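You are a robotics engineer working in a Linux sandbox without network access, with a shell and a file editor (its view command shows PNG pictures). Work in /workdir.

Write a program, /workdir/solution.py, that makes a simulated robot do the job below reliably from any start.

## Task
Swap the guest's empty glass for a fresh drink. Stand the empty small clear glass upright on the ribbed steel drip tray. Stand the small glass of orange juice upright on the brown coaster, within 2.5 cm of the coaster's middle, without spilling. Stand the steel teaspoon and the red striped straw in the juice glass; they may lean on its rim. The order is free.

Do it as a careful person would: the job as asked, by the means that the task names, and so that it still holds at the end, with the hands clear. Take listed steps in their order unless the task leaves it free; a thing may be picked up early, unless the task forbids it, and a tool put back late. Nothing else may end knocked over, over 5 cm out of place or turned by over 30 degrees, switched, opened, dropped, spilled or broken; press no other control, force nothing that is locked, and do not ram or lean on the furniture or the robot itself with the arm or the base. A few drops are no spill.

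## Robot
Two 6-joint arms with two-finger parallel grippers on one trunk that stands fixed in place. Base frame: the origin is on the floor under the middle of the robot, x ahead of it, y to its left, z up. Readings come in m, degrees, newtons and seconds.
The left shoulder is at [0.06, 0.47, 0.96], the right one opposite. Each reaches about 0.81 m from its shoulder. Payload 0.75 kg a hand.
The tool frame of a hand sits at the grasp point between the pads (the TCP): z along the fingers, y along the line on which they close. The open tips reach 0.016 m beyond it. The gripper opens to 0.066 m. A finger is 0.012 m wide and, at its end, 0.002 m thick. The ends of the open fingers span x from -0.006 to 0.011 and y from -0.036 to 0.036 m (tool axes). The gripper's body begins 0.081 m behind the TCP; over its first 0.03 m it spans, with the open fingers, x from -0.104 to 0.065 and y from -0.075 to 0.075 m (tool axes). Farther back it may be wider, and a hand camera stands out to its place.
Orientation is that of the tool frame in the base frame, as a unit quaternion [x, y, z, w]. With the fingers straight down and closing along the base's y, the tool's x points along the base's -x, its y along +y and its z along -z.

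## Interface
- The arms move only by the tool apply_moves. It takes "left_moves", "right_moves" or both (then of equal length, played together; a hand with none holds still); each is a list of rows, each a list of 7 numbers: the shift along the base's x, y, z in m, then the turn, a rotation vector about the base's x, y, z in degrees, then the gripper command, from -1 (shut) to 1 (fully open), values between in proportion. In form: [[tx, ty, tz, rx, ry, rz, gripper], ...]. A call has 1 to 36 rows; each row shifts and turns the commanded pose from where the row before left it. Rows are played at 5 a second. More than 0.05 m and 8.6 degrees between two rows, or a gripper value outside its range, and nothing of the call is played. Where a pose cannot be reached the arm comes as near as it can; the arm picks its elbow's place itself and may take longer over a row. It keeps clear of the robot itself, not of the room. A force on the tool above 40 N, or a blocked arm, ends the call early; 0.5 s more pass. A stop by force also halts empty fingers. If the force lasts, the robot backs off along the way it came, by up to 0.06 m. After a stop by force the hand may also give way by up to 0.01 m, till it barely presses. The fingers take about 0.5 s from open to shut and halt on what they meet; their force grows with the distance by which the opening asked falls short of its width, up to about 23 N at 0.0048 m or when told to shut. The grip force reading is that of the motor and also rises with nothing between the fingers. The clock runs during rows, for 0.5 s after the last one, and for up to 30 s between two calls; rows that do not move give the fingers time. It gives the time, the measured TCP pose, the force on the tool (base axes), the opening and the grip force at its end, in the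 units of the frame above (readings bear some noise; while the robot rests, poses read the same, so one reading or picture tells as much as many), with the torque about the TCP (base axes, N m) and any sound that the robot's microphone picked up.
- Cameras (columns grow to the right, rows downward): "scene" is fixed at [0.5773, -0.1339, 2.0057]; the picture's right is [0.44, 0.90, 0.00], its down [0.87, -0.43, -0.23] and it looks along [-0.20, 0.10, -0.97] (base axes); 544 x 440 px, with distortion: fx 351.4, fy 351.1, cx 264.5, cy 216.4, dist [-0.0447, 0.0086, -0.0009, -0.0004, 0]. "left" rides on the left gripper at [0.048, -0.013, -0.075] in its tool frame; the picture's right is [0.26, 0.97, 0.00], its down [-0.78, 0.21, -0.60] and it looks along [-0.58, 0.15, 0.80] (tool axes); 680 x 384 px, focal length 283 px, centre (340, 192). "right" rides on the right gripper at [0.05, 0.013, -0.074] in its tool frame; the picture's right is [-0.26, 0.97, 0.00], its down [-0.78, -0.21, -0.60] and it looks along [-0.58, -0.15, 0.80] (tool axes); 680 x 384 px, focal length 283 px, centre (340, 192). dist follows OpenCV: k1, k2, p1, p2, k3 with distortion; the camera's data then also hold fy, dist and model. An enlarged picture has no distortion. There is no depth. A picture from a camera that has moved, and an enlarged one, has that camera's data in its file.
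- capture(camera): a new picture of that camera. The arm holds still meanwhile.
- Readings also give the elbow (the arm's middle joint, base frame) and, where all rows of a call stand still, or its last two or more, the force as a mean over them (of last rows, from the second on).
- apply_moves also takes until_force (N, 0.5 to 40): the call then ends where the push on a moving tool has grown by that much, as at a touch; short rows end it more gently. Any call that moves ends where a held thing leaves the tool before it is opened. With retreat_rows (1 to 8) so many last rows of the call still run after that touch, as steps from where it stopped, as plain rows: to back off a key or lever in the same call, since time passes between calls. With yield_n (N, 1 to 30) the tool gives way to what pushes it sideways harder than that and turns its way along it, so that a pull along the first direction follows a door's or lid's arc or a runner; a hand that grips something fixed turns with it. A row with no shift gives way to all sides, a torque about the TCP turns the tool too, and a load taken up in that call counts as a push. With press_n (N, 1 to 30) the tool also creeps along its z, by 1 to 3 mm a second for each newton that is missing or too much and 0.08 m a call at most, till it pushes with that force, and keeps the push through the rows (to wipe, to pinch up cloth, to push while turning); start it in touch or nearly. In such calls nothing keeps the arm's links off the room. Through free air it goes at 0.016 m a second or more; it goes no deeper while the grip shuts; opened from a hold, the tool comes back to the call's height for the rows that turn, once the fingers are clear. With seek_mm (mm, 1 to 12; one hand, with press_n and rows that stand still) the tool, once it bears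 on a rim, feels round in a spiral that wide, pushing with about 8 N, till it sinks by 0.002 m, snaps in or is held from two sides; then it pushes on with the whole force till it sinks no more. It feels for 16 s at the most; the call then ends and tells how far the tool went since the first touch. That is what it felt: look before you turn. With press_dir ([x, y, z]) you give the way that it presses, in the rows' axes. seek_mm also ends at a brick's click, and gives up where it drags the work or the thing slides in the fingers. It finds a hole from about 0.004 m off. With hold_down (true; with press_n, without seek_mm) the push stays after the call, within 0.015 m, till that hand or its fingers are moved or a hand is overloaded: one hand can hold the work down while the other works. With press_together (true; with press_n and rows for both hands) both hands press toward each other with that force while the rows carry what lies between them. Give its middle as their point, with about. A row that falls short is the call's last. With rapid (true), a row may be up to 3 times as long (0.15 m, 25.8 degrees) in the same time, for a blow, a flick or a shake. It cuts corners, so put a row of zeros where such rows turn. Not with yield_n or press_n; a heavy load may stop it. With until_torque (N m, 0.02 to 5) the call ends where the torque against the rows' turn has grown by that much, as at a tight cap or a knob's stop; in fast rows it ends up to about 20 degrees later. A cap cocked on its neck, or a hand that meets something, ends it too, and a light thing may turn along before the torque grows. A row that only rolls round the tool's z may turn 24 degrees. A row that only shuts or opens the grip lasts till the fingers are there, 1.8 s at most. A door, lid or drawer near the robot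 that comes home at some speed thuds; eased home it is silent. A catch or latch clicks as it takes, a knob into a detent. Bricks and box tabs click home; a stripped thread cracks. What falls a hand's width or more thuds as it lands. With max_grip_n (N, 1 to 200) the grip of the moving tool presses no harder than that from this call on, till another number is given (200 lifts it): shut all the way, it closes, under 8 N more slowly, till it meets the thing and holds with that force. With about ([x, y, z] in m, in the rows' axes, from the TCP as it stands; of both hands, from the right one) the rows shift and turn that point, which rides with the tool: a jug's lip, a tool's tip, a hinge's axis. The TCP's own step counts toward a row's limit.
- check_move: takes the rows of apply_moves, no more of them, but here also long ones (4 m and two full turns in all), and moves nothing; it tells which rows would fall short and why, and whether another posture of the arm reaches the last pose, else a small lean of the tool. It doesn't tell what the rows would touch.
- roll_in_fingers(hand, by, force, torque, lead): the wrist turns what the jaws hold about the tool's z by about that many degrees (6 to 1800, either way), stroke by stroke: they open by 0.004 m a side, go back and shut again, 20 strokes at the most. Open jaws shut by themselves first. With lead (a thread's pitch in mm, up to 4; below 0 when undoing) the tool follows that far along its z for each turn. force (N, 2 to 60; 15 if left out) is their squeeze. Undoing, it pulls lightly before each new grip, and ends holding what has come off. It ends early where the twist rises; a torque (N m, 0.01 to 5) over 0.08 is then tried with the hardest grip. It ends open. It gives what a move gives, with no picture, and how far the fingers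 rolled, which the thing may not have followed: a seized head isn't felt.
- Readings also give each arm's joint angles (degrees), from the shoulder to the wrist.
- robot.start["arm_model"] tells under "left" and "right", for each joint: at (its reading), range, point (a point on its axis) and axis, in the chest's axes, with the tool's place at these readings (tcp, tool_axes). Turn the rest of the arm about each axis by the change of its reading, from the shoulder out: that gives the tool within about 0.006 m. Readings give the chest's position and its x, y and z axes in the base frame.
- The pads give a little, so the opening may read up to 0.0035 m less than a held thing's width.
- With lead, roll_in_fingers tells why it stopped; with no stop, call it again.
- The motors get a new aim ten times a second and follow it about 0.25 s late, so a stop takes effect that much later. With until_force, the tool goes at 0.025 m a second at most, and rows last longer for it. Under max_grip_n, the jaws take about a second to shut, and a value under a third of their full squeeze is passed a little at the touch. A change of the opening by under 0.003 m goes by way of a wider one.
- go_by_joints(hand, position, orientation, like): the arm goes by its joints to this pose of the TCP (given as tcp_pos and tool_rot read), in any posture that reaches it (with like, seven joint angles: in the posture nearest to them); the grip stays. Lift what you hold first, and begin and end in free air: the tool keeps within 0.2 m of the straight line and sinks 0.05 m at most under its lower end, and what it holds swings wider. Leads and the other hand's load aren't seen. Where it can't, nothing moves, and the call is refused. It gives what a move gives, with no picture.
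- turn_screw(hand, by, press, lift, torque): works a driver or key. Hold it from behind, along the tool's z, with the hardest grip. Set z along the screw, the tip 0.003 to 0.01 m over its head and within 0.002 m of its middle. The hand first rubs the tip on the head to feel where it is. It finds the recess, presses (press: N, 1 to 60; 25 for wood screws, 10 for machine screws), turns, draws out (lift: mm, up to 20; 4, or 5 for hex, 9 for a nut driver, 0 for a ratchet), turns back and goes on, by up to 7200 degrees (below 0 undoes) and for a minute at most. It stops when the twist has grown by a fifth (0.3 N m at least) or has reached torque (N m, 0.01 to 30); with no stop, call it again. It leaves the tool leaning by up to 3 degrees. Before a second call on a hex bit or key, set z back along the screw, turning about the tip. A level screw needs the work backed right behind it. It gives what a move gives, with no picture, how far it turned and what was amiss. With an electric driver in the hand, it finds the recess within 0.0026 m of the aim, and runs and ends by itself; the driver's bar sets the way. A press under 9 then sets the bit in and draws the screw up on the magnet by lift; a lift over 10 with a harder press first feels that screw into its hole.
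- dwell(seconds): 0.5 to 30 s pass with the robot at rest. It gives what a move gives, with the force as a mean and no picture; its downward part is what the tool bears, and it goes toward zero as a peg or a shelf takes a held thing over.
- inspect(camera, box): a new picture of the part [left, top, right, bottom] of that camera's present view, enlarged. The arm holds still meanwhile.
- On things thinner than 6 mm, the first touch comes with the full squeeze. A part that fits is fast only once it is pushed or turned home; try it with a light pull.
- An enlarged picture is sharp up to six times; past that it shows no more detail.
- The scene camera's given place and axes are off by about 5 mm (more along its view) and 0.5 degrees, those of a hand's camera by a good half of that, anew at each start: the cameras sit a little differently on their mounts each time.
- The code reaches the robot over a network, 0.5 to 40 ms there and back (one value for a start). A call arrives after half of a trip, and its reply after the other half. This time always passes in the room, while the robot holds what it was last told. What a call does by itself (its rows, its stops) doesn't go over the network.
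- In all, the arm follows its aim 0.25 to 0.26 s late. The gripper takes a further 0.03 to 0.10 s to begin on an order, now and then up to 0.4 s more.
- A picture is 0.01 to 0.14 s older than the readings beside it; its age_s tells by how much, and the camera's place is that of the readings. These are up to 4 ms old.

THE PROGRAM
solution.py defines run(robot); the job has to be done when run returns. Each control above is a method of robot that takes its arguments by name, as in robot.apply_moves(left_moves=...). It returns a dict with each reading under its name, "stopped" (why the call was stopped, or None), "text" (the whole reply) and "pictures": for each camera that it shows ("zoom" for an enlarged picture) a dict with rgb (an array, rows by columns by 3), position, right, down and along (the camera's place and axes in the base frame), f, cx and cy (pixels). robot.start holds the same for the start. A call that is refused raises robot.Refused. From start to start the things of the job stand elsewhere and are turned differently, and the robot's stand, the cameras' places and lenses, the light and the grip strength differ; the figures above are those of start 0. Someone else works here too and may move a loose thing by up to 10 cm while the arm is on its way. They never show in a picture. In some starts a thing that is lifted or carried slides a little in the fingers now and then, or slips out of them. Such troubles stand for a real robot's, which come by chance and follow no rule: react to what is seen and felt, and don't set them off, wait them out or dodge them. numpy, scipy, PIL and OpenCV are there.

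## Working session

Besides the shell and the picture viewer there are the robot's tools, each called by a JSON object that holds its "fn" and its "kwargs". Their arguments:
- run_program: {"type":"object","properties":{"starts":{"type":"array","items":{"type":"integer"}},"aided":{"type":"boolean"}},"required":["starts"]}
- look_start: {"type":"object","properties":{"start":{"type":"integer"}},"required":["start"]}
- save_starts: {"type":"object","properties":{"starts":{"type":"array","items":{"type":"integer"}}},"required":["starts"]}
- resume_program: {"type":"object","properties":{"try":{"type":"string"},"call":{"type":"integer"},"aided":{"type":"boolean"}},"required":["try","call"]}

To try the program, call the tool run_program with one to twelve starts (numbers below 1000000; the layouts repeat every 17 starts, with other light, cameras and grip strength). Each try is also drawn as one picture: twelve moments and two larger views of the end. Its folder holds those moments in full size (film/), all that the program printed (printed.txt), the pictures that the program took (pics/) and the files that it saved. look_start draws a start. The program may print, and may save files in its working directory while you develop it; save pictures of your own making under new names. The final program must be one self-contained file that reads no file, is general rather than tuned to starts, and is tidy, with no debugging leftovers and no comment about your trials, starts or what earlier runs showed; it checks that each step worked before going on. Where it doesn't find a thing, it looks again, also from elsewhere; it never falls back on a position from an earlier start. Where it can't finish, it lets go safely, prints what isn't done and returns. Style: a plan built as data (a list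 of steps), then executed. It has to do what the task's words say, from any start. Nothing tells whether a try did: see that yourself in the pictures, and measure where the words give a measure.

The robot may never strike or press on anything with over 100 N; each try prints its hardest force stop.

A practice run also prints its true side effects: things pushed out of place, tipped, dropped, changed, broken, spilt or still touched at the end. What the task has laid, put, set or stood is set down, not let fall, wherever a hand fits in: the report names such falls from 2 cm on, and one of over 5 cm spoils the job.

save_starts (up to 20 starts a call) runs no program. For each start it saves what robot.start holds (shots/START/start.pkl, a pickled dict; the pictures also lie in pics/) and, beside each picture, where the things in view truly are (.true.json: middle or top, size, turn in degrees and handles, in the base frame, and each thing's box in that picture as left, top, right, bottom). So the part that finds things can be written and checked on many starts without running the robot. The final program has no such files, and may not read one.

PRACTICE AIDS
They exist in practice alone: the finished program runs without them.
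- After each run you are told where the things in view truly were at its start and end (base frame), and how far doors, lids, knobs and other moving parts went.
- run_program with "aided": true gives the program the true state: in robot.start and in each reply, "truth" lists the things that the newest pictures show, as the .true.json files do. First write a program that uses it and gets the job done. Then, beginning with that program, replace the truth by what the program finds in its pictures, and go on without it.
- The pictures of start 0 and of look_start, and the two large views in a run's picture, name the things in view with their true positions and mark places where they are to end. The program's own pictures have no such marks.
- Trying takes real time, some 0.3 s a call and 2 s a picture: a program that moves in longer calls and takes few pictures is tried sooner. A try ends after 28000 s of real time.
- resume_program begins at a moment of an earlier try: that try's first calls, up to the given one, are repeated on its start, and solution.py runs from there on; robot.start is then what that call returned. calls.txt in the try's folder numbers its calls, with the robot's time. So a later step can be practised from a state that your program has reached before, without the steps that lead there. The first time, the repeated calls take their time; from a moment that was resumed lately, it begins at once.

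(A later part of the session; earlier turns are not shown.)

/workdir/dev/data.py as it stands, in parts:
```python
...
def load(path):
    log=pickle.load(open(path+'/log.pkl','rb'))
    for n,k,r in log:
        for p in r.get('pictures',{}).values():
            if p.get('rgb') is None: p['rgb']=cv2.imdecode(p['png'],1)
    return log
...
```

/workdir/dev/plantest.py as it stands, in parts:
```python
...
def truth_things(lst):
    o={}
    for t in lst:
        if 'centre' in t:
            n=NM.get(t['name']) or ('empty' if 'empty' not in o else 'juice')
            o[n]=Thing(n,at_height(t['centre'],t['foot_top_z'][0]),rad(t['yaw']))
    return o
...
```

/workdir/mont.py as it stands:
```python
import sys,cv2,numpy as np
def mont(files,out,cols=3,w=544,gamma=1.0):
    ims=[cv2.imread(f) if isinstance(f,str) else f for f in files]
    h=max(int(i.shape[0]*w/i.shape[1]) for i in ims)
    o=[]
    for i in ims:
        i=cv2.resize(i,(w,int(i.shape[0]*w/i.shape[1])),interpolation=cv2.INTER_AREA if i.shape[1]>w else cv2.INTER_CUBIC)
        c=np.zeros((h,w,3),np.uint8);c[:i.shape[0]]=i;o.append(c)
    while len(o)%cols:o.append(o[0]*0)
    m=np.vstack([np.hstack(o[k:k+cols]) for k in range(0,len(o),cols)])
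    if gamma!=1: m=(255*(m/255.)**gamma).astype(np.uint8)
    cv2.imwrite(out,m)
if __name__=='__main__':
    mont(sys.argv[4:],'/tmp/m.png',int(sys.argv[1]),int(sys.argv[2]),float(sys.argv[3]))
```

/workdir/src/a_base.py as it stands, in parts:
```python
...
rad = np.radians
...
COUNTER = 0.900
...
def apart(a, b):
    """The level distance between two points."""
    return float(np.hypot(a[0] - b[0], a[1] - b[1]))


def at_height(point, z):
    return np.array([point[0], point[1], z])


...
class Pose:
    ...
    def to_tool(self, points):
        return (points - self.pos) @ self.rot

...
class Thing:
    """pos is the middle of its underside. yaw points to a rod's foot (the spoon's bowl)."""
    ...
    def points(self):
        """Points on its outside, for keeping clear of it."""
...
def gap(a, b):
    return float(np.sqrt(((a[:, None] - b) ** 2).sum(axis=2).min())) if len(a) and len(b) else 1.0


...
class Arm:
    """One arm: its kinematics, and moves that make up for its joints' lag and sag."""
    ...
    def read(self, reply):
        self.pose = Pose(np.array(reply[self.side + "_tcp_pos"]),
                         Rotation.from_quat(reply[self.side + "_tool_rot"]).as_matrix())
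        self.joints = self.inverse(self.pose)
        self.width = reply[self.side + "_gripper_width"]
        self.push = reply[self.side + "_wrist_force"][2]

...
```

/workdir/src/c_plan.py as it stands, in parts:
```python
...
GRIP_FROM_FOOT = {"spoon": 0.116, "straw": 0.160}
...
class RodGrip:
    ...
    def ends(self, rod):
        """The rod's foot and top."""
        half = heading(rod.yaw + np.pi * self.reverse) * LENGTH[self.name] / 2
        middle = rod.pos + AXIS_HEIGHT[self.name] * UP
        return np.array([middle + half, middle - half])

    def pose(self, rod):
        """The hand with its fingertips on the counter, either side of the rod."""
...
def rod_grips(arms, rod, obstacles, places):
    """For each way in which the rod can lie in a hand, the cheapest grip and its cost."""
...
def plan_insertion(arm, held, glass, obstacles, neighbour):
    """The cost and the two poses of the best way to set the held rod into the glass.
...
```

```bash
cd /workdir && cat src/c_plan.py src/d_job.py
```

```text
# ---------------------------------------------------------------- planning

BITE = 0.009
GLASS_OPENING, ROD_OPENING = 0.046, 0.030
CARRY_HEIGHT = 0.030
GRIP_FROM_FOOT = {"spoon": 0.116, "straw": 0.160}
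LEAN = rad(27)


def rim_pose(foot, facing, side, tilt):
    """The pinch on a glass's rim, to the left (side 1) or right (-1) of the way the hand faces."""
    rot = about_z(facing) @ turn([-side * WALL_SLOPE, 0, 0]) @ about_y(np.pi - tilt)
    rim = foot + GLASS_HEIGHT * UP + side * (RIM_RADIUS - 0.001) * heading(facing + np.pi / 2)
    return Pose(rim, rot).backed(-BITE)


def over_glass(grasp):
    return grasp.backed(BITE + FINGERTIP - 0.028 / grasp.rot[2, 2])


def crowding(poses, boxes, points, least=0.008, ample=0.035):
    """A cost for coming near the points; infinite where the hand would not pass."""
    room = min(clearance(pose, boxes, points) for pose in poses)
    return np.inf if room < least else 3 * max(0.0, 1 - room / ample) ** 2


@dataclass
class GlassMove:
    cost: float
    arm: Arm
    side: int
    tilt: float
    facing_from: float
    facing_to: float


def plan_glass_move(arms, start, goal, obstacles):
    """The easiest pinch that takes a glass from start to goal, or None."""
    boxes, moves = hand_boxes(GLASS_OPENING), []
    for arm, side, tilt in product(arms, (1, -1), rad([10, 20, 28, 36, 44, 52])):
        ends = []
        for foot in (start, goal):
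            options = []
            for swivel in rad([0, 20, -20, 45, -45, 70, -70]):
                facing = arm.bearing(foot) + swivel
                grasp = rim_pose(foot, facing, side, tilt)
                poses = grasp, grasp.shifted(CARRY_HEIGHT * UP), over_glass(grasp)
                cost = arm.strain(*poses) + 0.5 * abs(swivel)
                if np.isfinite(cost):
                    options.append((cost + crowding(poses, boxes, obstacles), facing))
            ends.append(min(options, default=(np.inf, 0.0)))
        moves.append(GlassMove(ends[0][0] + ends[1][0] + 3 * tilt ** 2, arm, side, tilt, ends[0][1], ends[1][1]))
    best = min(moves, key=lambda move: move.cost)
    return best if np.isfinite(best.cost) else None


def carry_poses(grasp, start, goal, swivel, obstacles):
    """Poses that take a held glass low over the counter, round what stands in its way."""
    tall = obstacles[obstacles[:, 2] > COUNTER + 0.02]
    sideways = heading(angle_of(goal - start) + np.pi / 2)
    boxes, routes = hand_boxes(0.0), []
    for bulge, hop in [(b, 0) for b in (0, 0.03, -0.03, 0.06, -0.06, 0.1, -0.1, 0.14, -0.14)] + [(0, 0.09)]:
        if bulge * sideways[0] < -0.035:
            continue
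        poses, room = [], 0.1
        for t in eased(int((apart(start, goal) + abs(bulge) + 2 * hop + 0.1 * abs(swivel)) / 0.016) + 2):
            foot = at_height(start + t * (goal - start), COUNTER + CARRY_HEIGHT)
            foot += np.sin(np.pi * t) * bulge * sideways + min(1, 3 * np.sin(np.pi * t)) * hop * UP
            poses.append(grasp.turned(about_z(t * swivel), start).shifted(foot - start))
            room = min(room, clearance(poses[-1], boxes, tall), gap(Thing("glass", foot).points(), tall))
        routes.append((30 * max(0, 0.03 - room) + abs(bulge) + 5 * hop, poses))
    return min(routes, key=lambda route: route[0])[1]


@dataclass
class RodGrip:
    """How a lying rod is taken: the fingers point towards its foot by pitch, and lean sideways by roll."""
    arm: Arm
    name: str
    reverse: bool
    flip: bool
    pitch: float
    roll: float
    from_foot: float

    def ends(self, rod):
        """The rod's foot and top."""
        half = heading(rod.yaw + np.pi * self.reverse) * LENGTH[self.name] / 2
        middle = rod.pos + AXIS_HEIGHT[self.name] * UP
        return np.array([middle + half, middle - half])

    def pose(self, rod):
        """The hand with its fingertips on the counter, either side of the rod."""
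        foot, top = self.ends(rod)
        rot = (about_z(angle_of(foot - top)) @ turn([self.roll, 0, 0])
               @ about_y(np.pi - self.pitch) @ about_z(np.pi * self.flip))
        pose = Pose(foot + (top - foot) * self.from_foot / LENGTH[self.name], rot).backed(FINGERTIP - 0.003)
        tip = FINGERTIP * rot[2, 2] - 0.006 * abs(rot[2, 0]) - 0.004 * abs(rot[2, 1])
        return Pose(at_height(pose.pos, COUNTER - tip), rot)

    def cost(self, rod, obstacles):
        grasp = self.pose(rod)
        poses = grasp, over_rod(grasp)
        cost = self.arm.strain(*poses) + 25 * self.roll ** 2 + 1.5 * self.pitch ** 2 + 0.3 * self.flip
        if np.isfinite(cost):
            cost += crowding(poses, hand_boxes(ROD_OPENING), obstacles, least=0.002, ample=0.015)
            cost += crowding(poses[1:], hand_boxes(FULL_OPENING), obstacles)
        return cost


def over_rod(grasp):
    return grasp.backed(0.035).shifted(0.008 * UP)


def rod_grips(arms, rod, obstacles, places):
    """For each way in which the rod can lie in a hand, the cheapest grip and its cost."""
    found = []
    for arm, reverse, flip, pitch, from_foot in product(
            arms, (False, True) if rod.name == "straw" else (False,), (False, True),
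            rad([-35, -25, -15, 0, 10, 20, 30]), places):
        grips = [RodGrip(arm, rod.name, reverse, flip, pitch, roll, from_foot)
                 for roll in rad([0, 7, -7, 14, -14, 21, -21])]
        cost, grip = min(((grip.cost(rod, obstacles), grip) for grip in grips), key=lambda pair: pair[0])
        if np.isfinite(cost):
            found.append((cost, grip))
    return sorted(found, key=lambda pair: pair[0])


def leaning_poses(held, glass, towards, spin):
    """The hand with the held rod's foot over the glass, and with it on the glass's floor."""
    down = -np.cos(LEAN) * UP - np.sin(LEAN) * heading(towards)
    own = (held[0] - held[1]) / np.linalg.norm(held[0] - held[1])
    axis = np.cross(own, down)
    rot = turn(spin * down) @ turn(axis / np.linalg.norm(axis) * np.arccos(np.clip(own @ down, -1, 1)))
    feet = (glass.pos + (GLASS_HEIGHT + 0.022) * UP,
            glass.pos + (GLASS_FLOOR + 0.005) * UP - 0.013 * heading(towards))
    return [Pose(foot - rot @ held[0], rot) for foot in feet]


def plan_insertion(arm, held, glass, obstacles, neighbour):
    """The cost and the two poses of the best way to set the held rod into the glass.

    neighbour is the direction in which another rod leans there already, or None.
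    """
    options = []
    for towards, spin in product(rad(np.arange(0, 360, 20)), rad(np.arange(0, 360, 15))):
        poses = leaning_poses(held, glass, towards, spin)
        cost = arm.strain(*poses) + 1.5 * (1 + poses[0].rot[2, 2]) ** 2
        if neighbour is not None:
            cost += 1.5 * (abs(wrap(towards - neighbour)) - rad(70)) ** 2
        if np.isfinite(cost):
            options.append((cost, poses))
    boxes, best = hand_boxes(0.024), (np.inf, None)
    for cost, poses in sorted(options, key=lambda option: option[0]):
        if cost >= best[0]:
            break
        if lowest(poses[1], boxes) > COUNTER + 0.025:
            cost += crowding(poses + [poses[1].backed(0.03)], boxes, obstacles, ample=0.022)
            if cost < best[0]:
                best = cost, poses
    return best


def plan_rod(arms, rod, glass, obstacles, neighbour):
    """The cost and the grip with which the rod goes into the glass most easily."""
    best = np.inf, None
    for cost, grip in rod_grips(arms, rod, obstacles, [GRIP_FROM_FOOT[rod.name]]):
        if cost < best[0] and grip.pitch >= 0 and apart(grip.arm.shoulder, glass.pos) < 0.8:
            held = grip.pose(rod).to_tool(grip.ends(rod))
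            cost += plan_insertion(grip.arm, held, glass, obstacles, neighbour)[0]
            if cost < best[0]:
                best = cost, grip
    return best


def plan_relay(arms, rod, glass, obstacles, neighbour, spots):
    """A grip, and a place to lay the rod from where it is easily taken to the glass."""
    firsts = rod_grips(arms, rod, obstacles, [k * LENGTH[rod.name] for k in (0.5, 0.75)])
    seconds = []
    for arm, flip, pitch in product(arms, (False, True), rad([10, 20, 30])):
        grip = RodGrip(arm, rod.name, False, flip, pitch, 0.0, GRIP_FROM_FOOT[rod.name])
        held = grip.pose(rod).to_tool(grip.ends(rod))
        seconds.append((min(plan_insertion(arm, held, glass, obstacles, neighbour)[0], 8.0), grip))
    seconds = sorted(seconds, key=lambda pair: pair[0])
    seconds = seconds[:3] + [pair for pair in seconds if pair[1].arm is not seconds[0][1].arm][:1]
    places = []
    for spot in spots:
        cost = min(later + grip.cost(spot, obstacles) for later, grip in seconds)
        if np.isfinite(cost):
            cost += 3 * max(0.0, 1 - gap(spot.points(), obstacles) / 0.06) + 2 * apart(spot.pos, rod.pos)
            places.append((cost, spot))
    best = np.inf, None, None
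    for cost, spot in sorted(places, key=lambda pair: pair[0]):
        for first, grip in firsts[:16]:
            if cost + first < best[0]:
                laid = replace(spot, yaw=spot.yaw + np.pi * grip.reverse)
                total = cost + first + 0.5 * grip.cost(laid, obstacles)
                if total < best[0]:
                    best = total, grip, laid
    return best
# ---------------------------------------------------------------- the job

class Job:
    def __init__(self, robot):
        self.robot = robot
        self.arms = [Arm(robot, "left"), Arm(robot, "right")]
        self.eyes = Eyes(robot, self.arms)
        self.things = {}
        self.offset = {arm: np.zeros(3) for arm in self.arms}
        self.leans = {}

    def obstacles(self, *but):
        points = [thing.points() for name, thing in self.things.items() if name not in but]
        return np.vstack(points + [np.array([[5.0, 0.0, 1.0]])])

    def travel(self, arm, goal, load=(), speed=0.3, **options):
        """Rise, swing over everything on the counter and come down to the goal."""
        start, boxes = arm.forward(arm.aim), hand_boxes(arm.opening)
        obstacles, routes = self.obstacles(), []
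        load = np.reshape(load, (-1, 3))

        def bottom(pose):
            return min([lowest(pose, boxes), *pose.to_base(load)[:, 2]])

        for height in COUNTER + GLASS_HEIGHT + np.array([0.022, 0.05, 0.08, 0.12, 0.16]):
            high = [arm.raised(pose, max(0.0, height - bottom(pose))) for pose in (start, goal)]
            swing = arm.swing_path(*high, speed)
            room = min(min(clearance(pose, boxes, obstacles), gap(pose.to_base(load), obstacles),
                           bottom(pose) - COUNTER - GLASS_HEIGHT) for pose in map(arm.forward, swing))
            routes.append((room, arm.line_path(start, high[0], 0.5 * speed) + swing
                           + arm.line_path(high[1], goal, 0.4 * speed)))
            if room > 0.02:
                break
        arm.follow(max(routes, key=lambda route: route[0])[1], **options)

    def park(self, arm):
        """Take the arm back beside its shoulder, out of the scene camera's way."""
        if not arm.parked:
            outwards = np.sign(arm.shoulder[1]) * rad(40)
            pose = Pose(arm.shoulder + 0.27 * heading(outwards) + 0.16 * UP, about_z(outwards) @ about_y(np.pi))
            self.travel(arm, pose, speed=0.45)
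            arm.parked = True

    def line_up(self, arm, thing, hover):
        """Hover over the thing and see it with the hand camera. Gives it as this arm reckons places."""
        seen = replace(thing, pos=thing.pos + self.offset[arm])
        self.travel(arm, hover(seen), opening=FULL_OPENING)
        for _ in range(3):
            expected, seen = seen, self.eyes.from_hand(arm, seen)
            if seen is None:
                raise Trouble(f"the {thing.name} is not under the hand")
            if np.linalg.norm(seen.pos - expected.pos) < 0.006:
                break
            arm.line(hover(seen), speed=0.08)
        if apart(seen.pos, thing.pos) < 0.03:
            self.offset[arm] = seen.pos - thing.pos
        return seen

    def move_glass(self, name, place):
        glass = self.things[name]
        goal = self.things[place].pos + UP * (TRAY_HEIGHT if place == "tray" else COASTER_HEIGHT)
        move = plan_glass_move(self.arms, glass.pos, goal, self.obstacles(name))
        if move is None:
            raise Trouble(f"no arm can take the {name} to the {place}")
        arm = move.arm
        note(f"glass {name} {arm.side} side {move.side} tilt {np.degrees(move.tilt):.0f}")

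        def pinch(thing):
            return rim_pose(thing.pos, move.facing_from, move.side, move.tilt)

        seen = self.line_up(arm, glass, lambda thing: over_glass(pinch(thing)))
        grasp = pinch(seen)
        arm.line(over_glass(grasp), speed=0.06, opening=GLASS_OPENING, rest=1)
        arm.line(grasp, speed=0.06)
        arm.settle()
        note("before shut", arm, name)
        arm.grip(0.0)
        note("shut", arm, name)
        goal = goal + self.offset[arm]
        swivel = wrap(move.facing_to - move.facing_from)
        route = carry_poses(grasp, seen.pos, goal, swivel, self.obstacles(name))
        arm.line(route[0], speed=0.04)
        note("lifted", arm, name)
        arm.follow([arm.inverse(pose) for pose in route])
        note("carried", arm, name)
        final = grasp.turned(about_z(swivel), seen.pos).shifted(goal - seen.pos)
        touched = arm.touch_down(final, above=0.008, below=0.016)
        note(f"down {touched}", arm, name)
        arm.grip(0.04)
        note("open", arm, name)
        arm.line(over_glass(final), speed=0.06, free=False)
        self.things[name] = replace(glass, pos=goal - self.offset[arm])
        self.park(arm)

    def take_rod(self, grip):
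        """Pick the rod up. Gives its two ends in the tool frame."""
        arm, rod = grip.arm, self.things[grip.name]
        note(f"rod {grip.name} {arm.side} flip {grip.flip} pitch {np.degrees(grip.pitch):.0f} roll {np.degrees(grip.roll):.0f}")
        seen = self.line_up(arm, rod, lambda thing: over_rod(grip.pose(thing)))
        grasp = grip.pose(seen)
        arm.line(grasp.shifted(0.025 * UP), speed=0.08, opening=ROD_OPENING)
        touched = arm.touch_down(grasp, above=0.006, below=0.02)
        note(f"touched {touched} nominal z {grasp.pos[2]:.4f}", arm, grip.name)
        arm.grip(0.0)
        note("shut", arm, grip.name)
        held = at_height(arm.pose.pos, grasp.pos[2])
        held = Pose(held, arm.pose.rot).to_tool(grip.ends(seen)) * [1, 0, 1]
        arm.line(grasp.shifted(0.03 * UP), speed=0.05, free=False)
        note("lifted", arm, grip.name, held)
        if arm.width < 0.0015:
            raise Trouble(f"the fingers missed the {grip.name}")
        del self.things[grip.name]
        return held

    def lay_rod(self, grip, held, spot):
        arm = grip.arm
        pose = grip.pose(replace(spot, pos=spot.pos + self.offset[arm] * [1, 1, 0]))
        self.travel(arm, pose.shifted(0.03 * UP), np.linspace(*held, 12))
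        arm.touch_down(pose, above=0.006, below=0.012)
        arm.grip(ROD_OPENING)
        note("laid", arm, grip.name)
        arm.line(over_rod(pose), speed=0.08, free=False)
        self.things[grip.name] = spot
        self.park(arm)

    def stand_rod(self, name, place):
        rod, glass, obstacles = self.things[name], self.things[place], self.obstacles(name)
        neighbour = next((towards for other, towards in self.leans.items() if other != name), None)
        cost, grip = plan_rod(self.arms, rod, glass, obstacles, neighbour)
        if cost > 3:
            spots = self.eyes.free_spots(name, obstacles)
            relayed, first, spot = plan_relay(self.arms, rod, glass, obstacles, neighbour, spots)
            note(f"direct {cost:.1f} relayed {relayed:.1f} {spot}")
            if relayed + 1 < cost:
                self.lay_rod(first, self.take_rod(first), spot)
                return
        if grip is None:
            raise Trouble(f"no arm can take the {name} to the {place}")
        arm, held = grip.arm, self.take_rod(grip)
        glass = replace(glass, pos=glass.pos + self.offset[arm])
        poses = plan_insertion(arm, held, glass, obstacles, neighbour)[1]
        if poses is None:
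            raise Trouble(f"the {name} cannot be turned into the {place}")
        entry, final = poses
        self.travel(arm, entry, np.linspace(*held, 12), speed=0.2)
        arm.settle()
        note("entry", arm, name, held)
        self.eyes.peek(arm, glass)
        arm.line(final.shifted(0.012 * UP), speed=0.05)
        arm.line(final, speed=0.03, free=False)
        note("final", arm, name, held)
        arm.grip(0.024)
        note("released", arm, name)
        arm.line(final.backed(0.035), speed=0.05)
        foot, top = final.to_base(held) - self.offset[arm]
        self.leans[name] = angle_of(top - foot)
        top = foot + LENGTH[name] * (np.cos(rad(35)) * UP + np.sin(rad(35)) * heading(self.leans[name]))
        self.things[name] = Thing(name, foot, standing=np.array([foot, top]))
        self.park(arm)
        note("parked", arm, name)
```

```bash
cd /workdir && cat dev/truth_eyes.py dev/harness.py dev/data.py dev/vis.py dev/plantest.py
```

```text
class Eyes:
    def __init__(s,robot,arms): s.robot=robot; s.sc=robot.start['pictures']['scene']
    def zoom(s,p,half):
        sc=s.sc; d=np.array(p)-sc['position']; z=d@sc['along']
        u,v=sc['cx']+sc['f']*(d@sc['right'])/z, sc['cy']+sc['f']*(d@sc['down'])/z; h=half*sc['f']/z; w=h*544/440
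        u=np.clip(u,w,544-w); v=np.clip(v,h,440-h)
        return s.robot.inspect(camera='scene',box=[int(u-w),int(v-h),int(u+w),int(v+h)])
    def all(s):
        return {n:Thing(n,at_height(t['centre'],t['foot_top_z'][0]),rad(t['yaw'])) for n,t in _truth(s.robot.last).items()}
    def from_hand(s,arm,thing):
        pic=s.robot.capture(camera=arm.side)['pictures'][arm.side]
        c=thing.pos+(.06*UP if thing.name in('empty','juice') else 0); d=c-pic['position']; z=d@pic['along']
        u,v=pic['cx']+pic['f']*(d@pic['right'])/z, pic['cy']+pic['f']*(d@pic['down'])/z; h=125; w=h*680/384
        u=np.clip(u,w,680-w); v=np.clip(v,h,384-h)
        s.robot.inspect(camera=arm.side,box=[int(u-w),int(v-h),int(u+w),int(v+h)])
        t=s.all().get(thing.name)
        if t is None: return thing
        if apart(t.pos,thing.pos)>.03: note('MOVED',arm,thing.name); return None
        return t
    def peek(s,arm,glass): s.zoom(glass.pos+.08*UP,.12)
    def free_spots(s,name,obstacles):
        o=[]
        for x,y,yaw in product(np.arange(.48,.62,.035),np.arange(-.35,.2,.035),rad(np.arange(-90,91,22.5))):
            t=Thing(name,np.array([x,y,COUNTER]),yaw); p=t.points()
            if p[:,0].min()>.43 and gap(p,obstacles)>.025: o.append(t)
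        return o
def run(robot):
    job=Job(robot); job.things=job.eyes.all()
    for a in job.arms: job.park(a)
    robot.capture(camera='scene')
    for y in (-.4,-.15,.1,.35): job.eyes.zoom([.53,y,.9],.21)
    job.things=job.eyes.all(); first=dict(job.things)
    for n in ('spoon','empty'): job.eyes.zoom(job.things[n].pos,.11)
    for f,n,p in((job.move_glass,'empty','tray'),(job.move_glass,'juice','coaster'),(job.stand_rod,'spoon','juice'),(job.stand_rod,'straw','juice')):
        for k in range(5):
            try: f(n,p)
            except Trouble as e:
                note(f'TROUBLE {e}',None,n)
                for a in job.arms:
                    if not a.parked: a.grip(.04); job.park(a)
            job.eyes.zoom(job.things[p].pos,.11)
            if k or n in('empty','juice'): robot.capture(camera='scene')
            for m,t in job.eyes.all().items():
                if t.pos[2]<.93 and (m in('spoon','straw') and _truth(robot.last)[m]['foot_top_z'][1]>.96): continue
                if m!=n and m in job.things and apart(t.pos,job.things[m].pos)>.015: note('OTHER MOVED '+m,None,m)
                job.things[m]=t
            note('after',None,n)
            if n in('spoon','straw'):
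                if job.things[n].standing is not None: break
                job.eyes.zoom(job.things[n].pos,.21)
            elif apart(job.things[n].pos,job.things[p].pos)<.02: break
import pickle as _pickle
_NM={'steel drip tray':'tray','coaster':'coaster','teaspoon':'spoon','paper straw':'straw'}
class _Rec:
    def __init__(s,robot): s.r=robot; s.start=robot.start; s.log=[('start',{},robot.start)]; s.Refused=robot.Refused; s.last=robot.start
    def __getattr__(s,n):
        def f(**k):
            r=getattr(s.r,n)(**k); s.log.append((n,k,r)); s.last=r
            if 'time' in r: s.t=r['time']; s.reading=r
            return r
        return f
    t=0; reading=None
_REC=[None]
def _truth(r,prev={}):
    o={}; gl=[]
    for t in r.get('truth',[]):
        if 'centre' in t:
            if t['name']=='small glass': gl.append(t)
            elif t['name'] in _NM: o[_NM[t['name']]]=t
    if len(gl)==2: o['empty'],o['juice']=gl
    return o
def note(text,arm=None,name=None,held=None):
    R=_REC[0]; s=f'[{len(R.log)-1} {R.t:.0f}s] {text}'
    if arm is not None:
        s+=f' tcp {arm.pose.pos.round(3).tolist()} miss {((arm.pose.pos-arm.forward(arm.aim).pos)*1e3).round().astype(int).tolist()} w {arm.width*1e3:.1f}'
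    t=_truth(R.last).get(name)
    if t:
        s+=f' | true {t["centre"]} yaw {t["yaw"]} tilt {t["tilt"]} z {t["foot_top_z"]}'
    if held is not None:
        e=arm.pose.to_base(held); d=e[0]-e[1]
        s+=f' | mine {e.mean(0).round(3).tolist()} yaw {np.degrees(angle_of(d)):.0f} el {np.degrees(np.arcsin(-d[2]/np.linalg.norm(d))):.0f} footz {e[0][2]:.3f}'
    open('notes.txt','a').write(s+'\n')
_run=run
def run(robot):
    _REC[0]=_Rec(robot)
    try: _run(_REC[0])
    finally:
        for n,k,r in _REC[0].log:
            for p in r.get('pictures',{}).values():
                p['png']=cv2.imencode('.png',p['rgb'])[1]; p['rgb']=None
        _pickle.dump(_REC[0].log,open('log.pkl','wb'))
import pickle,sys,glob,cv2,numpy as np
sys.path.insert(0,'/workdir')
from mont import mont
NM={'steel drip tray':'tray','coaster':'coaster','teaspoon':'spoon','paper straw':'straw'}
def truth(r):
    o={}; gl=[]
    for t in r.get('truth',[]):
        if 'centre' in t:
            if t['name']=='small glass': gl.append(t)
            elif t['name'] in NM: o[NM[t['name']]]=t
    if len(gl)==2: o['empty'],o['juice']=gl
    return o
def load(path):
    log=pickle.load(open(path+'/log.pkl','rb'))
    for n,k,r in log:
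        for p in r.get('pictures',{}).values():
            if p.get('rgb') is None: p['rgb']=cv2.imdecode(p['png'],1)
    return log
def bgr(p,g=1): return np.ascontiguousarray((255*(p['rgb'][:,:,::-1]/255.)**g).astype(np.uint8))
import sys,time; sys.path.insert(0,'/workdir/dev')
from data import *
for f in ('a_base','b_vision','c_plan'): exec(open(f'/workdir/src/{f}.py').read())
def tthings(r): return {n:Thing(n,at_height(t['centre'],t['foot_top_z'][0]),rad(t['yaw'])*(n in SYMMETRY)) for n,t in truth(r).items()}
def showview(v,things=(),layer=None):
    im=np.ascontiguousarray((255*(v.rgb[:,:,::-1]/255.)**.6*(.3+.7*v.seen[...,None])).astype(np.uint8))
    if layer=='edge':
        e=v.layers['edge']; im=cv2.cvtColor(np.dstack([(np.angle(e)/np.pi*90+90),0*e.real+255,abs(e)*255]).astype(np.uint8),cv2.COLOR_HSV2BGR)
    elif layer: im=np.ascontiguousarray((255*np.dstack([v.layers['cork'],v.layers['orange'],v.layers['red']])).astype(np.uint8))
    for t,shape,col in things:
        for part in shape:
            c=(v.flatten(Pose(t.pos,about_z(t.yaw)).turned(turn(getattr(t,'tilt',0)*heading(angle_of(v.centre-v.eye)+np.pi/2)),v.centre).to_base(part.points[part.weights>0]))-v.centre)/v.cell+v.middle
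            for r,q,_ in c: cv2.circle(im,(int(round(q)),int(round(r))),1,col,-1)
    return np.ascontiguousarray(im[::-1,::-1])
def finger_corners(pose,opening):
    lo,hi=hand_boxes(opening)
    return [pose.to_base(np.array(list(product(*zip(a,b))))) for a,b in zip(lo[4:],hi[4:])]
def pose_of(r,side): return Pose(np.array(r[side+'_tcp_pos']),Rotation.from_quat(r[side+'_tool_rot']).as_matrix())
import re
def hand_samples(run,s):
    log=load(f'runs/{run}_start{s}'); out=[]; names=[]
    for l in open(f'runs/{run}_start{s}/printed.txt'):
        m=re.match(r'\[(\d+) \d+s\] (glass|rod) (\w+)',l)
        if m: names.append((int(m[1]),m[3]))
    for i,(n,k,r) in enumerate(log):
        if n=='capture' and k['camera']!='scene':
            name=[b for a,b in names if a<i][-1]; T=tthings(r); T2=tthings(log[i+1][2])
            if name in T: out.append((s,i,name,T[name],r['pictures'][k['camera']],log[i+1][2]['pictures']['zoom'],pose_of(log[i-1][2],k['camera'])))
    return out
import pickle,json,time,sys
exec(open('/workdir/src/a_base.py').read()); exec(open('/workdir/src/c_plan.py').read())
NM={'steel drip tray':'tray','coaster':'coaster','teaspoon':'spoon','paper straw':'straw'}
def truth_things(lst):
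    o={}
    for t in lst:
        if 'centre' in t:
            n=NM.get(t['name']) or ('empty' if 'empty' not in o else 'juice')
            o[n]=Thing(n,at_height(t['centre'],t['foot_top_z'][0]),rad(t['yaw']))
    return o
if __name__=='__main__':
  for i in range(17):
    class Rb: start=pickle.load(open(f'/workdir/shots/{i}/start.pkl','rb'))
    arms=[Arm(Rb,'left'),Arm(Rb,'right')]
    W=truth_things(json.load(open(f'/workdir/shots/{i}/pics/000_scene.true.json'))['things'])
    obs=lambda *ex: np.vstack([t.points() for n,t in W.items() if n not in ex])
    s=f'{i}: ';t0=time.time()
    for n,g in(('empty',at_height(W['tray'].pos,.911)),('juice',at_height(W['coaster'].pos,.906))):
        m=plan_glass_move(arms,W[n].pos,g,obs(n))
        s+=f'{n} '+(f'{m.arm.side[0]} c{m.cost:.1f} s{m.side} t{np.degrees(m.tilt):.0f} | ' if m else 'NONE | ')
        W[n].pos=g
    for n in('spoon','straw'):
        c,g=plan_rod(arms,W[n],W['juice'],obs(n),None)
        s+=f'{n} '
        if g:
            c2,p=plan_insertion(g.arm,g.pose(W[n]).to_tool(g.ends(W[n])),W['juice'],obs(n),None)
            s+=f'{g.arm.side[0]} c{c:.1f}/{c2:.1f} f{int(g.flip)} p{np.degrees(g.pitch):.0f} r{np.degrees(g.roll):.0f} tilt{np.degrees(np.arccos(-p[0].rot[2,2])):.0f} | '
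        else: s+=f'NONE({len(rod_grips(arms,W[n],obs(n),[.07,.1]))}) | '
    print(s,f'{time.time()-t0:.1f}s')
```

View /workdir/start0/pics/000_scene.png

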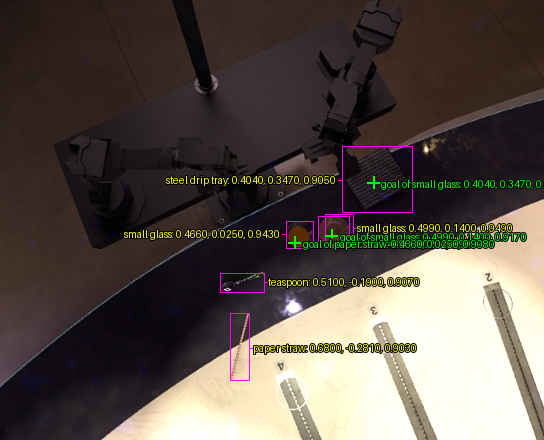

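```bash
cd /workdir && cat mont.py && cat dev/exp_spoon.py && python3 - <<'E'
import sys; sys.path.insert(0,'dev')
exec(open('dev/plantest.py').read().split("if __name__")[0])
for i in range(17):
    W=truth_things(json.load(open(f'/workdir/shots/{i}/pics/000_scene.true.json'))['things'])
    print(i,' '.join(f'{n}({t.pos[0]:.2f},{t.pos[1]:.2f},{np.degrees(t.yaw):.0f})' for n,t in W.items()))
E
```

```text
import sys,cv2,numpy as np
def mont(files,out,cols=3,w=544,gamma=1.0):
    ims=[cv2.imread(f) if isinstance(f,str) else f for f in files]
    h=max(int(i.shape[0]*w/i.shape[1]) for i in ims)
    o=[]
    for i in ims:
        i=cv2.resize(i,(w,int(i.shape[0]*w/i.shape[1])),interpolation=cv2.INTER_AREA if i.shape[1]>w else cv2.INTER_CUBIC)
        c=np.zeros((h,w,3),np.uint8);c[:i.shape[0]]=i;o.append(c)
    while len(o)%cols:o.append(o[0]*0)
    m=np.vstack([np.hstack(o[k:k+cols]) for k in range(0,len(o),cols)])
    if gamma!=1: m=(255*(m/255.)**gamma).astype(np.uint8)
    cv2.imwrite(out,m)
if __name__=='__main__':
    mont(sys.argv[4:],'/tmp/m.png',int(sys.argv[1]),int(sys.argv[2]),float(sys.argv[3]))
def run(robot):
    import json
    rng=np.random.default_rng(int(abs(robot.start['left_tcp_pos'][0])*1e4))
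    job=Job(robot)
    for a in job.arms: job.park(a)
    robot.capture(camera='scene'); job.things=job.eyes.all()
    def T():
        robot.capture(camera='scene') if 'spoon' not in _truth(robot.last) else None
        return _truth(robot.last).get('spoon')
    last=None
    for k in range(12):
        job.things.update(job.eyes.all()); rod=job.things['spoon']; obs=job.obstacles('spoon')
        want=rng.choice([.088,.098,.106,.116]); force=rng.choice([10,200]); 
        grips=[g for c,g in rod_grips(job.arms,rod,obs,[want]) if c<4 and abs(g.roll)<.13]
        if not grips: grips=[g for c,g in rod_grips(job.arms,rod,obs,[want])][:1]
        if last is not None and any(g.arm is last for g in grips): grips=[g for g in grips if g.arm is last]
        pos=[g for g in grips if g.pitch>=0]
        g=(pos or grips)[rng.integers(len(pos or grips))]; arm=g.arm
        if last is not None and last is not arm: job.park(last)
        last=arm; grasp=g.pose(rod); rec=dict(k=k,side=arm.side,want=float(want),force=int(force),pitch=round(np.degrees(g.pitch)),roll=round(np.degrees(g.roll)),flip=g.flip,t0=T())
        try:
            if apart(arm.pose.pos,grasp.pos)>.08 or np.linalg.norm(turn_vector(arm.pose.rot@grasp.rot.T))>1: job.travel(arm,over_rod(grasp),opening=ROD_OPENING)
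            arm.line(grasp.shifted(.025*UP),speed=.08,opening=ROD_OPENING)
            arm.touch_down(grasp,above=.008,below=.02); rec['touch']=(arm.pose.pos[2],arm.push,grasp.pos[2])
            arm.ease_off(); rec['ease']=(arm.pose.pos[2],arm.push); before=arm.pose
            arm.grip(0.0,max_grip_n=float(force)); rec['shut']=(arm.width,(before.to_tool(arm.pose.pos)).tolist(),T())
            held=Pose(at_height(arm.pose.pos,grasp.pos[2]),arm.pose.rot).to_tool(g.ends(rod))*[1,0,1]
            arm.line(grasp.shifted(.04*UP),speed=.05,free=False); rec['lift']=(arm.width,T(),arm.pose.to_base(held).tolist())
            if arm.width>.0006:
                arm.line(grasp.shifted(.09*UP) if np.isfinite(arm.strain(grasp.shifted(.09*UP))) else arm.raised(grasp,.07),speed=.15); rec['high']=(arm.width,T(),arm.pose.to_base(held).tolist())
                spot=rod
                if not pos:
                    best=None
                    for sp in job.eyes.free_spots('spoon',obs)[::3]:
                        c=g.cost(sp,obs)+min(RodGrip(a,'spoon',False,False,rad(20),0,.1).cost(sp,obs) for a in job.arms)
                        if best is None or c<best[0]: best=c,sp
                    spot=best[1]; job.travel(arm,g.pose(spot).shifted(.03*UP),np.linspace(*held,12))
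                pose=g.pose(spot)
                arm.touch_down(pose,above=.008,below=.012); arm.ease_off(); arm.grip(ROD_OPENING,max_grip_n=200.)
                arm.line(over_rod(pose),speed=.08,free=False)
            else: arm.grip(ROD_OPENING,max_grip_n=200.)
        except Trouble as e:
            rec['trouble']=str(e); arm.grip(.04); job.park(arm)
        rec['end']=T()
        open('exp.txt','a').write(json.dumps(rec)+'\n')
    for a in job.arms: job.park(a)
0 empty(0.50,0.14,-90) tray(0.40,0.35,-178) juice(0.47,0.03,-66) coaster(0.50,0.14,-90) spoon(0.51,-0.19,-96) straw(0.68,-0.28,139)
1 empty(0.46,0.14,-90) tray(0.61,0.28,-174) juice(0.43,-0.07,-152) coaster(0.46,0.14,-90) spoon(0.60,-0.10,-151) straw(0.53,-0.28,-118)
2 empty(0.46,0.26,-90) tray(0.55,0.46,44) juice(0.52,0.08,-47) coaster(0.46,0.26,-90) spoon(0.50,-0.01,0) straw(0.55,-0.20,51)
3 empty(0.41,0.26,-90) tray(0.45,0.49,136) juice(0.40,0.16,-106) coaster(0.41,0.26,-90) spoon(0.47,-0.00,37) straw(0.49,-0.14,-5)
4 empty(0.46,0.16,-90) tray(0.53,0.37,152) juice(0.42,-0.02,-60) coaster(0.46,0.16,-90) spoon(0.54,-0.14,137) straw(0.56,-0.30,-44)
5 empty(0.46,-0.01,-90) tray(0.61,0.23,88) juice(0.58,-0.16,12) coaster(0.46,-0.01,-90) spoon(0.54,-0.30,173) straw(0.59,-0.36,-2)
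6 empty(0.46,0.09,-90) tray(0.49,0.34,-114) juice(0.42,-0.06,-106) coaster(0.46,0.09,-90) spoon(0.52,-0.19,34) straw(0.51,-0.33,24)
7 empty(0.41,0.02,-90) tray(0.43,0.21,2) juice(0.39,-0.16,-67) coaster(0.41,0.02,-90) spoon(0.56,-0.22,-123) straw(0.54,-0.32,173)
8 empty(0.41,-0.00,-90) tray(0.46,0.32,148) juice(0.39,-0.23,147) coaster(0.41,-0.00,-90) spoon(0.57,-0.20,140) straw(0.57,-0.41,-14)
9 empty(0.41,0.18,-90) tray(0.57,0.41,147) juice(0.54,0.09,-54) coaster(0.41,0.18,-90) spoon(0.51,-0.06,-42) straw(0.50,-0.19,6)
10 empty(0.58,0.14,-90) tray(0.60,0.42,153) juice(0.47,-0.08,70) coaster(0.58,0.14,-90) spoon(0.64,-0.14,-157) straw(0.59,-0.29,-128)
11 empty(0.46,0.25,-90) tray(0.61,0.44,-154) juice(0.59,0.09,-5) coaster(0.46,0.25,-90) spoon(0.54,-0.07,-105) straw(0.53,-0.23,5)
12 empty(0.38,0.14,-90) tray(0.52,0.29,84) juice(0.50,-0.03,-159) coaster(0.38,0.14,-90) spoon(0.53,-0.14,163) straw(0.53,-0.27,-144)
13 empty(0.46,-0.04,-90) tray(0.46,0.13,-174) juice(0.56,-0.13,-99) coaster(0.46,-0.04,-90) spoon(0.49,-0.32,10) straw(0.59,-0.47,17)
14 empty(0.41,-0.03,-90) tray(0.52,0.25,-135) juice(0.52,-0.13,-145) coaster(0.41,-0.03,-90) spoon(0.47,-0.32,7) straw(0.58,-0.41,6)
15 empty(0.46,-0.01,-90) tray(0.47,0.20,-171) juice(0.50,-0.13,121) coaster(0.46,-0.01,-90) spoon(0.57,-0.29,-13) straw(0.55,-0.41,-48)
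16 empty(0.46,0.14,-90) tray(0.55,0.43,-178) juice(0.43,0.01,52) coaster(0.46,0.14,-90) spoon(0.53,-0.07,2) straw(0.51,-0.35,-138)
```

```bash
cd /workdir && sed -i 's/"spoon": 0.116/"spoon": 0.096/' src/c_plan.py && cat > dev/plantest2.py <<'E'
import sys; sys.path.insert(0,'dev')
src=open('dev/plantest.py').read().split("if __name__")[0]; exec(src)
def spots(name,obstacles):
    o=[]
    for x,y,yaw in product(np.arange(.48,.62,.035),np.arange(-.35,.2,.035),rad(np.arange(-90,91,22.5))):
        t=Thing(name,np.array([x,y,COUNTER]),yaw); p=t.points()
        if p[:,0].min()>.43 and gap(p,obstacles)>.025: o.append(t)
    return o
for i in range(17):
    class Rb: start=pickle.load(open(f'/workdir/shots/{i}/start.pkl','rb'))
    arms=[Arm(Rb,'left'),Arm(Rb,'right')]
    W=truth_things(json.load(open(f'/workdir/shots/{i}/pics/000_scene.true.json'))['things'])
    obs=lambda *ex: np.vstack([t.points() for n,t in W.items() if n not in ex])
    W['empty'].pos=at_height(W['tray'].pos,.911); W['juice'].pos=at_height(W['coaster'].pos,.906)
    s=f'{i} cam{np.round(Rb.start["pictures"]["scene"]["position"],2)} glass {W["juice"].pos[:2]}: '
    for n in('spoon','straw'):
        rod=W[n]; best={}
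        for cost,grip in rod_grips(arms,rod,obs(n),[GRIP_FROM_FOOT[n]]):
            if grip.pitch>=0 and apart(grip.arm.shoulder,W['juice'].pos)<.8 and cost<best.get(grip.flip,(99,))[0]:
                c=cost+plan_insertion(grip.arm,grip.pose(rod).to_tool(grip.ends(rod)),W['juice'],obs(n),None)[0]
                if c<best.get(grip.flip,(99,))[0]: best[grip.flip]=c,grip
        s+=n+' '+' '.join(f'[f{int(f)} {g.arm.side[0]} c{c:.1f} p{np.degrees(g.pitch):.0f} r{np.degrees(g.roll):.0f}]' for f,(c,g) in sorted(best.items()))+' | '
    print(s)
E
python3 dev/plantest2.py
```

```text
0 cam[ 0.58 -0.13  2.01] glass [0.499 0.14 ]: spoon  | straw [f0 r c2.3 p30 r7] [f1 r c2.7 p30 r7] | 
1 cam[0.37 0.32 2.08] glass [0.46  0.144]: spoon  | straw [f0 r c1.5 p30 r0] [f1 r c1.8 p30 r0] | 
2 cam[ 0.48 -0.01  1.98] glass [0.46  0.256]: spoon [f0 l c1.9 p30 r-7] [f1 l c2.2 p30 r-7] | straw  | 
3 cam[0.66 0.43 1.89] glass [0.41  0.264]: spoon [f0 l c5.1 p20 r-21] [f1 l c5.4 p20 r-21] | straw  | 
4 cam[0.4  0.31 2.11] glass [0.46  0.156]: spoon  | straw [f0 r c1.7 p20 r0] [f1 r c2.0 p20 r0] | 
5 cam[0.31 0.28 2.08] glass [ 0.46  -0.014]: spoon  | straw [f0 r c0.6 p20 r0] [f1 r c1.1 p20 r0] | 
6 cam[0.17 0.25 2.08] glass [0.46  0.093]: spoon  | straw [f0 r c1.2 p20 r0] [f1 r c1.9 p30 r0] | 
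7 cam[0.48 0.08 1.93] glass [0.41  0.021]: spoon  | straw [f0 r c0.6 p20 r0] [f1 r c0.9 p20 r0] | 
8 cam[0.38 0.36 1.97] glass [ 0.41  -0.003]: spoon [f0 r c5.9 p20 r-21] [f1 r c6.0 p20 r-21] | straw [f0 r c0.5 p20 r0] [f1 r c0.8 p20 r0] | 
9 cam[ 0.36 -0.11  1.9 ] glass [0.41  0.178]: spoon [f0 l c2.1 p30 r0] [f1 l c3.7 p30 r7] | straw [f0 r c1.7 p20 r0] [f1 r c1.9 p30 r0] | 
10 cam[0.62 0.39 1.96] glass [0.585 0.14 ]: spoon  | straw  | 
11 cam[0.57 0.17 1.97] glass [0.46  0.249]: spoon  | straw  | 
12 cam[0.78 0.27 2.23] glass [0.375 0.14 ]: spoon  | straw [f0 r c1.0 p20 r0] [f1 r c1.6 p20 r0] | 
13 cam[0.16 0.04 2.1 ] glass [ 0.46  -0.045]: spoon [f1 r c2.4 p20 r-7] | straw [f0 r c0.5 p20 r0] [f1 r c0.8 p20 r0] | 
14 cam[ 0.37 -0.34  1.95] glass [ 0.41 -0.03]: spoon [f0 r c2.1 p20 r0] [f1 r c2.2 p20 r0] | straw [f0 r c0.4 p20 r0] [f1 r c2.1 p30 r-7] | 
15 cam[0.49 0.02 2.12] glass [ 0.46  -0.006]: spoon  | straw [f0 r c0.6 p20 r0] [f1 r c0.9 p10 r0] | 
16 cam[0.56 0.2  2.02] glass [0.46  0.135]: spoon  | straw [f0 r c1.5 p30 r0] [f1 r c1.8 p30 r0] | 
```

```bash
cd /workdir && grep -h "rod \|direct\|TROUBLE\|MOVED" runs/006_start*/printed.txt | cut -c1-150 | head -70
```

```text
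[48 59s] direct 3.8 relayed 1.4 Thing(name='spoon', pos=array([ 0.48 , -0.105,  0.9  ]), yaw=np.float64(-1.1780972450961724), score=0.0, standing=None
[48 59s] rod spoon right flip False pitch -15 roll 0
[68 87s] rod spoon left flip False pitch 30 roll 7
[89 122s] rod straw right flip False pitch 30 roll 7
[47 64s] direct inf relayed 2.5 Thing(name='spoon', pos=array([ 0.48 , -0.105,  0.9  ]), yaw=np.float64(-1.1780972450961724), score=0.0, standing=None
[47 64s] rod spoon right flip True pitch -25 roll 0
[50 71s] MOVED tcp [0.576, -0.114, 0.944] miss [-2, -1, -12] w 65.8 | true [0.558, -0.1, 0.907] yaw -154.0 tilt 6 z [0.898, 0.916]
[50 71s] TROUBLE the spoon is not under the hand | true [0.558, -0.1, 0.907] yaw -154.0 tilt 6 z [0.898, 0.916]
[54 78s] direct inf relayed 1.6 Thing(name='spoon', pos=array([ 0.48 , -0.105,  0.9  ]), yaw=np.float64(-1.1780972450961724), score=0.0, standing=None
[54 78s] rod spoon right flip False pitch -25 roll 0
[79 121s] rod spoon left flip False pitch 30 roll 7
[87 133s] TROUBLE the left arm stopped: stopped in row 1 (left hand): the force on the tool passed its limit at 40 N (the readings are from after the 
[92 140s] rod spoon left flip False pitch 30 roll 7
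[101 154s] TROUBLE the fingers missed the spoon | true [0.48, -0.108, 0.907] yaw -77.0 tilt 13 z [0.897, 0.918]
[106 161s] rod spoon left flip False pitch 30 roll 7
[114 173s] TROUBLE the left arm stopped: stopped in row 1 (left hand): the force on the tool passed its limit at 40 N (the readings are from after the
[119 180s] rod straw right flip False pitch 30 roll 0
[47 61s] rod spoon left flip False pitch 30 roll -7
[59 77s] TROUBLE the fingers missed the spoon | true [0.502, -0.008, 0.907] yaw -1.0 tilt 5 z [0.899, 0.915]
[63 84s] rod spoon left flip False pitch 30 roll 0
[85 118s] direct inf relayed 1.2 Thing(name='straw', pos=array([ 0.48 , -0.105,  0.9  ]), yaw=np.float64(1.9634954084936207), score=0.0, standing=None
[85 118s] rod straw right flip False pitch -15 roll 0
[107 150s] rod straw left flip False pitch 30 roll 0
[49 56s] direct 4.0 relayed 1.8 Thing(name='spoon', pos=array([5.15000000e-01, 3.33066907e-16, 9.00000000e-01]), yaw=np.float64(0.0), score=0.0, stand
[49 56s] rod spoon right flip False pitch 30 roll 0
[72 92s] rod spoon left flip False pitch 30 roll -7
[82 106s] TROUBLE the fingers missed the spoon | true [0.52, -0.009, 0.907] yaw 8.0 tilt 13 z [0.897, 0.918]
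[87 113s] rod spoon left flip False pitch 30 roll -7
[108 146s] direct inf relayed 0.9 Thing(name='straw', pos=array([ 0.48 , -0.105,  0.9  ]), yaw=np.float64(1.9634954084936207), score=0.0, standing=Non
[108 146s] rod straw right flip False pitch -15 roll 0
[131 188s] rod straw left flip False pitch 30 roll 0
[46 58s] direct 4.6 relayed 2.8 Thing(name='spoon', pos=array([ 0.48 , -0.105,  0.9  ]), yaw=np.float64(-1.1780972450961724), score=0.0, standing=None
[46 58s] rod spoon right flip False pitch -25 roll -7
[70 98s] rod spoon left flip False pitch 30 roll 7
[73 106s] MOVED tcp [0.45, -0.044, 0.946] miss [-2, 1, -9] w 65.8 | true [0.507, -0.056, 0.907] yaw -76.0 tilt 13 z [0.897, 0.918]
[73 106s] TROUBLE the spoon is not under the hand | true [0.507, -0.056, 0.907] yaw -76.0 tilt 13 z [0.897, 0.918]
[78 113s] direct 3.5 relayed 2.7 Thing(name='spoon', pos=array([ 0.48 , -0.035,  0.9  ]), yaw=np.float64(-0.7853981633974483), score=0.0, standing=Non
[78 113s] rod spoon left flip False pitch 20 roll 7
[98 150s] rod straw right flip False pitch 30 roll 0
[107 161s] TROUBLE the right arm stopped: stopped in row 1 (right hand): the force on the tool passed its limit at 40 N (the readings are from after t
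[111 167s] rod straw right flip False pitch 30 roll 0
[52 67s] rod spoon right flip True pitch 0 roll -7
[63 79s] TROUBLE the fingers missed the spoon | true [0.542, -0.302, 0.947] yaw 180.0 tilt 80 z [0.927, 0.967]
[67 85s] rod spoon right flip True pitch 0 roll 0
[92 118s] rod straw right flip False pitch 20 roll 0
[50 63s] rod spoon right flip False pitch 20 roll 0
[71 95s] rod straw right flip False pitch 20 roll 0
[51 66s] direct inf relayed 1.0 Thing(name='spoon', pos=array([ 0.48, -0.21,  0.9 ]), yaw=np.float64(-0.7853981633974483), score=0.0, standing=None)
[51 66s] rod spoon right flip False pitch -15 roll 0
[73 98s] rod spoon right flip False pitch 20 roll 0
[93 129s] rod straw right flip False pitch 20 roll 0
[49 68s] rod spoon right flip False pitch 0 roll -14
[61 85s] TROUBLE the fingers missed the spoon | true [0.572, -0.197, 0.907] yaw 142.0 tilt 13 z [0.897, 0.918]
[65 93s] rod spoon right flip False pitch 0 roll -14
[76 108s] TROUBLE the fingers missed the spoon | true [0.573, -0.195, 0.907] yaw 141.0 tilt 13 z [0.897, 0.918]
[81 117s] rod spoon right flip False pitch 0 roll -14
[93 139s] TROUBLE the right arm stopped: stopped in row 31 (right hand): the held thing left the tool; the commanded pose is now the measured one | tr
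[98 145s] rod spoon right flip False pitch 10 roll 0
[121 185s] rod straw right flip False pitch 10 roll 0
[48 65s] rod spoon left flip False pitch 30 roll 0
[69 104s] rod straw right flip False pitch 30 roll 0
[78 114s] TROUBLE the right arm stopped: stopped in row 1 (right hand): the force on the tool passed its limit at 40 N (the readings are from after th
[82 120s] rod straw right flip False pitch 30 roll 0
[91 132s] TROUBLE the right arm stopped: stopped in row 1 (right hand): the force on the tool passed its limit at 40 N (the readings are from after th
[96 138s] rod straw right flip False pitch 30 roll 0
[53 66s] direct inf relayed 2.4 Thing(name='spoon', pos=array([ 0.48, -0.07,  0.9 ]), yaw=np.float64(-1.1780972450961724), score=0.0, standing=None)
[53 66s] rod spoon right flip True pitch -35 roll 0
[78 102s] rod spoon left flip False pitch 30 roll 0
[88 115s] TROUBLE the fingers missed the spoon | true [0.482, -0.07, 0.937] yaw -71.0 tilt 87 z [0.918, 0.956]
[93 122s] rod spoon left flip False pitch 30 roll 0
```

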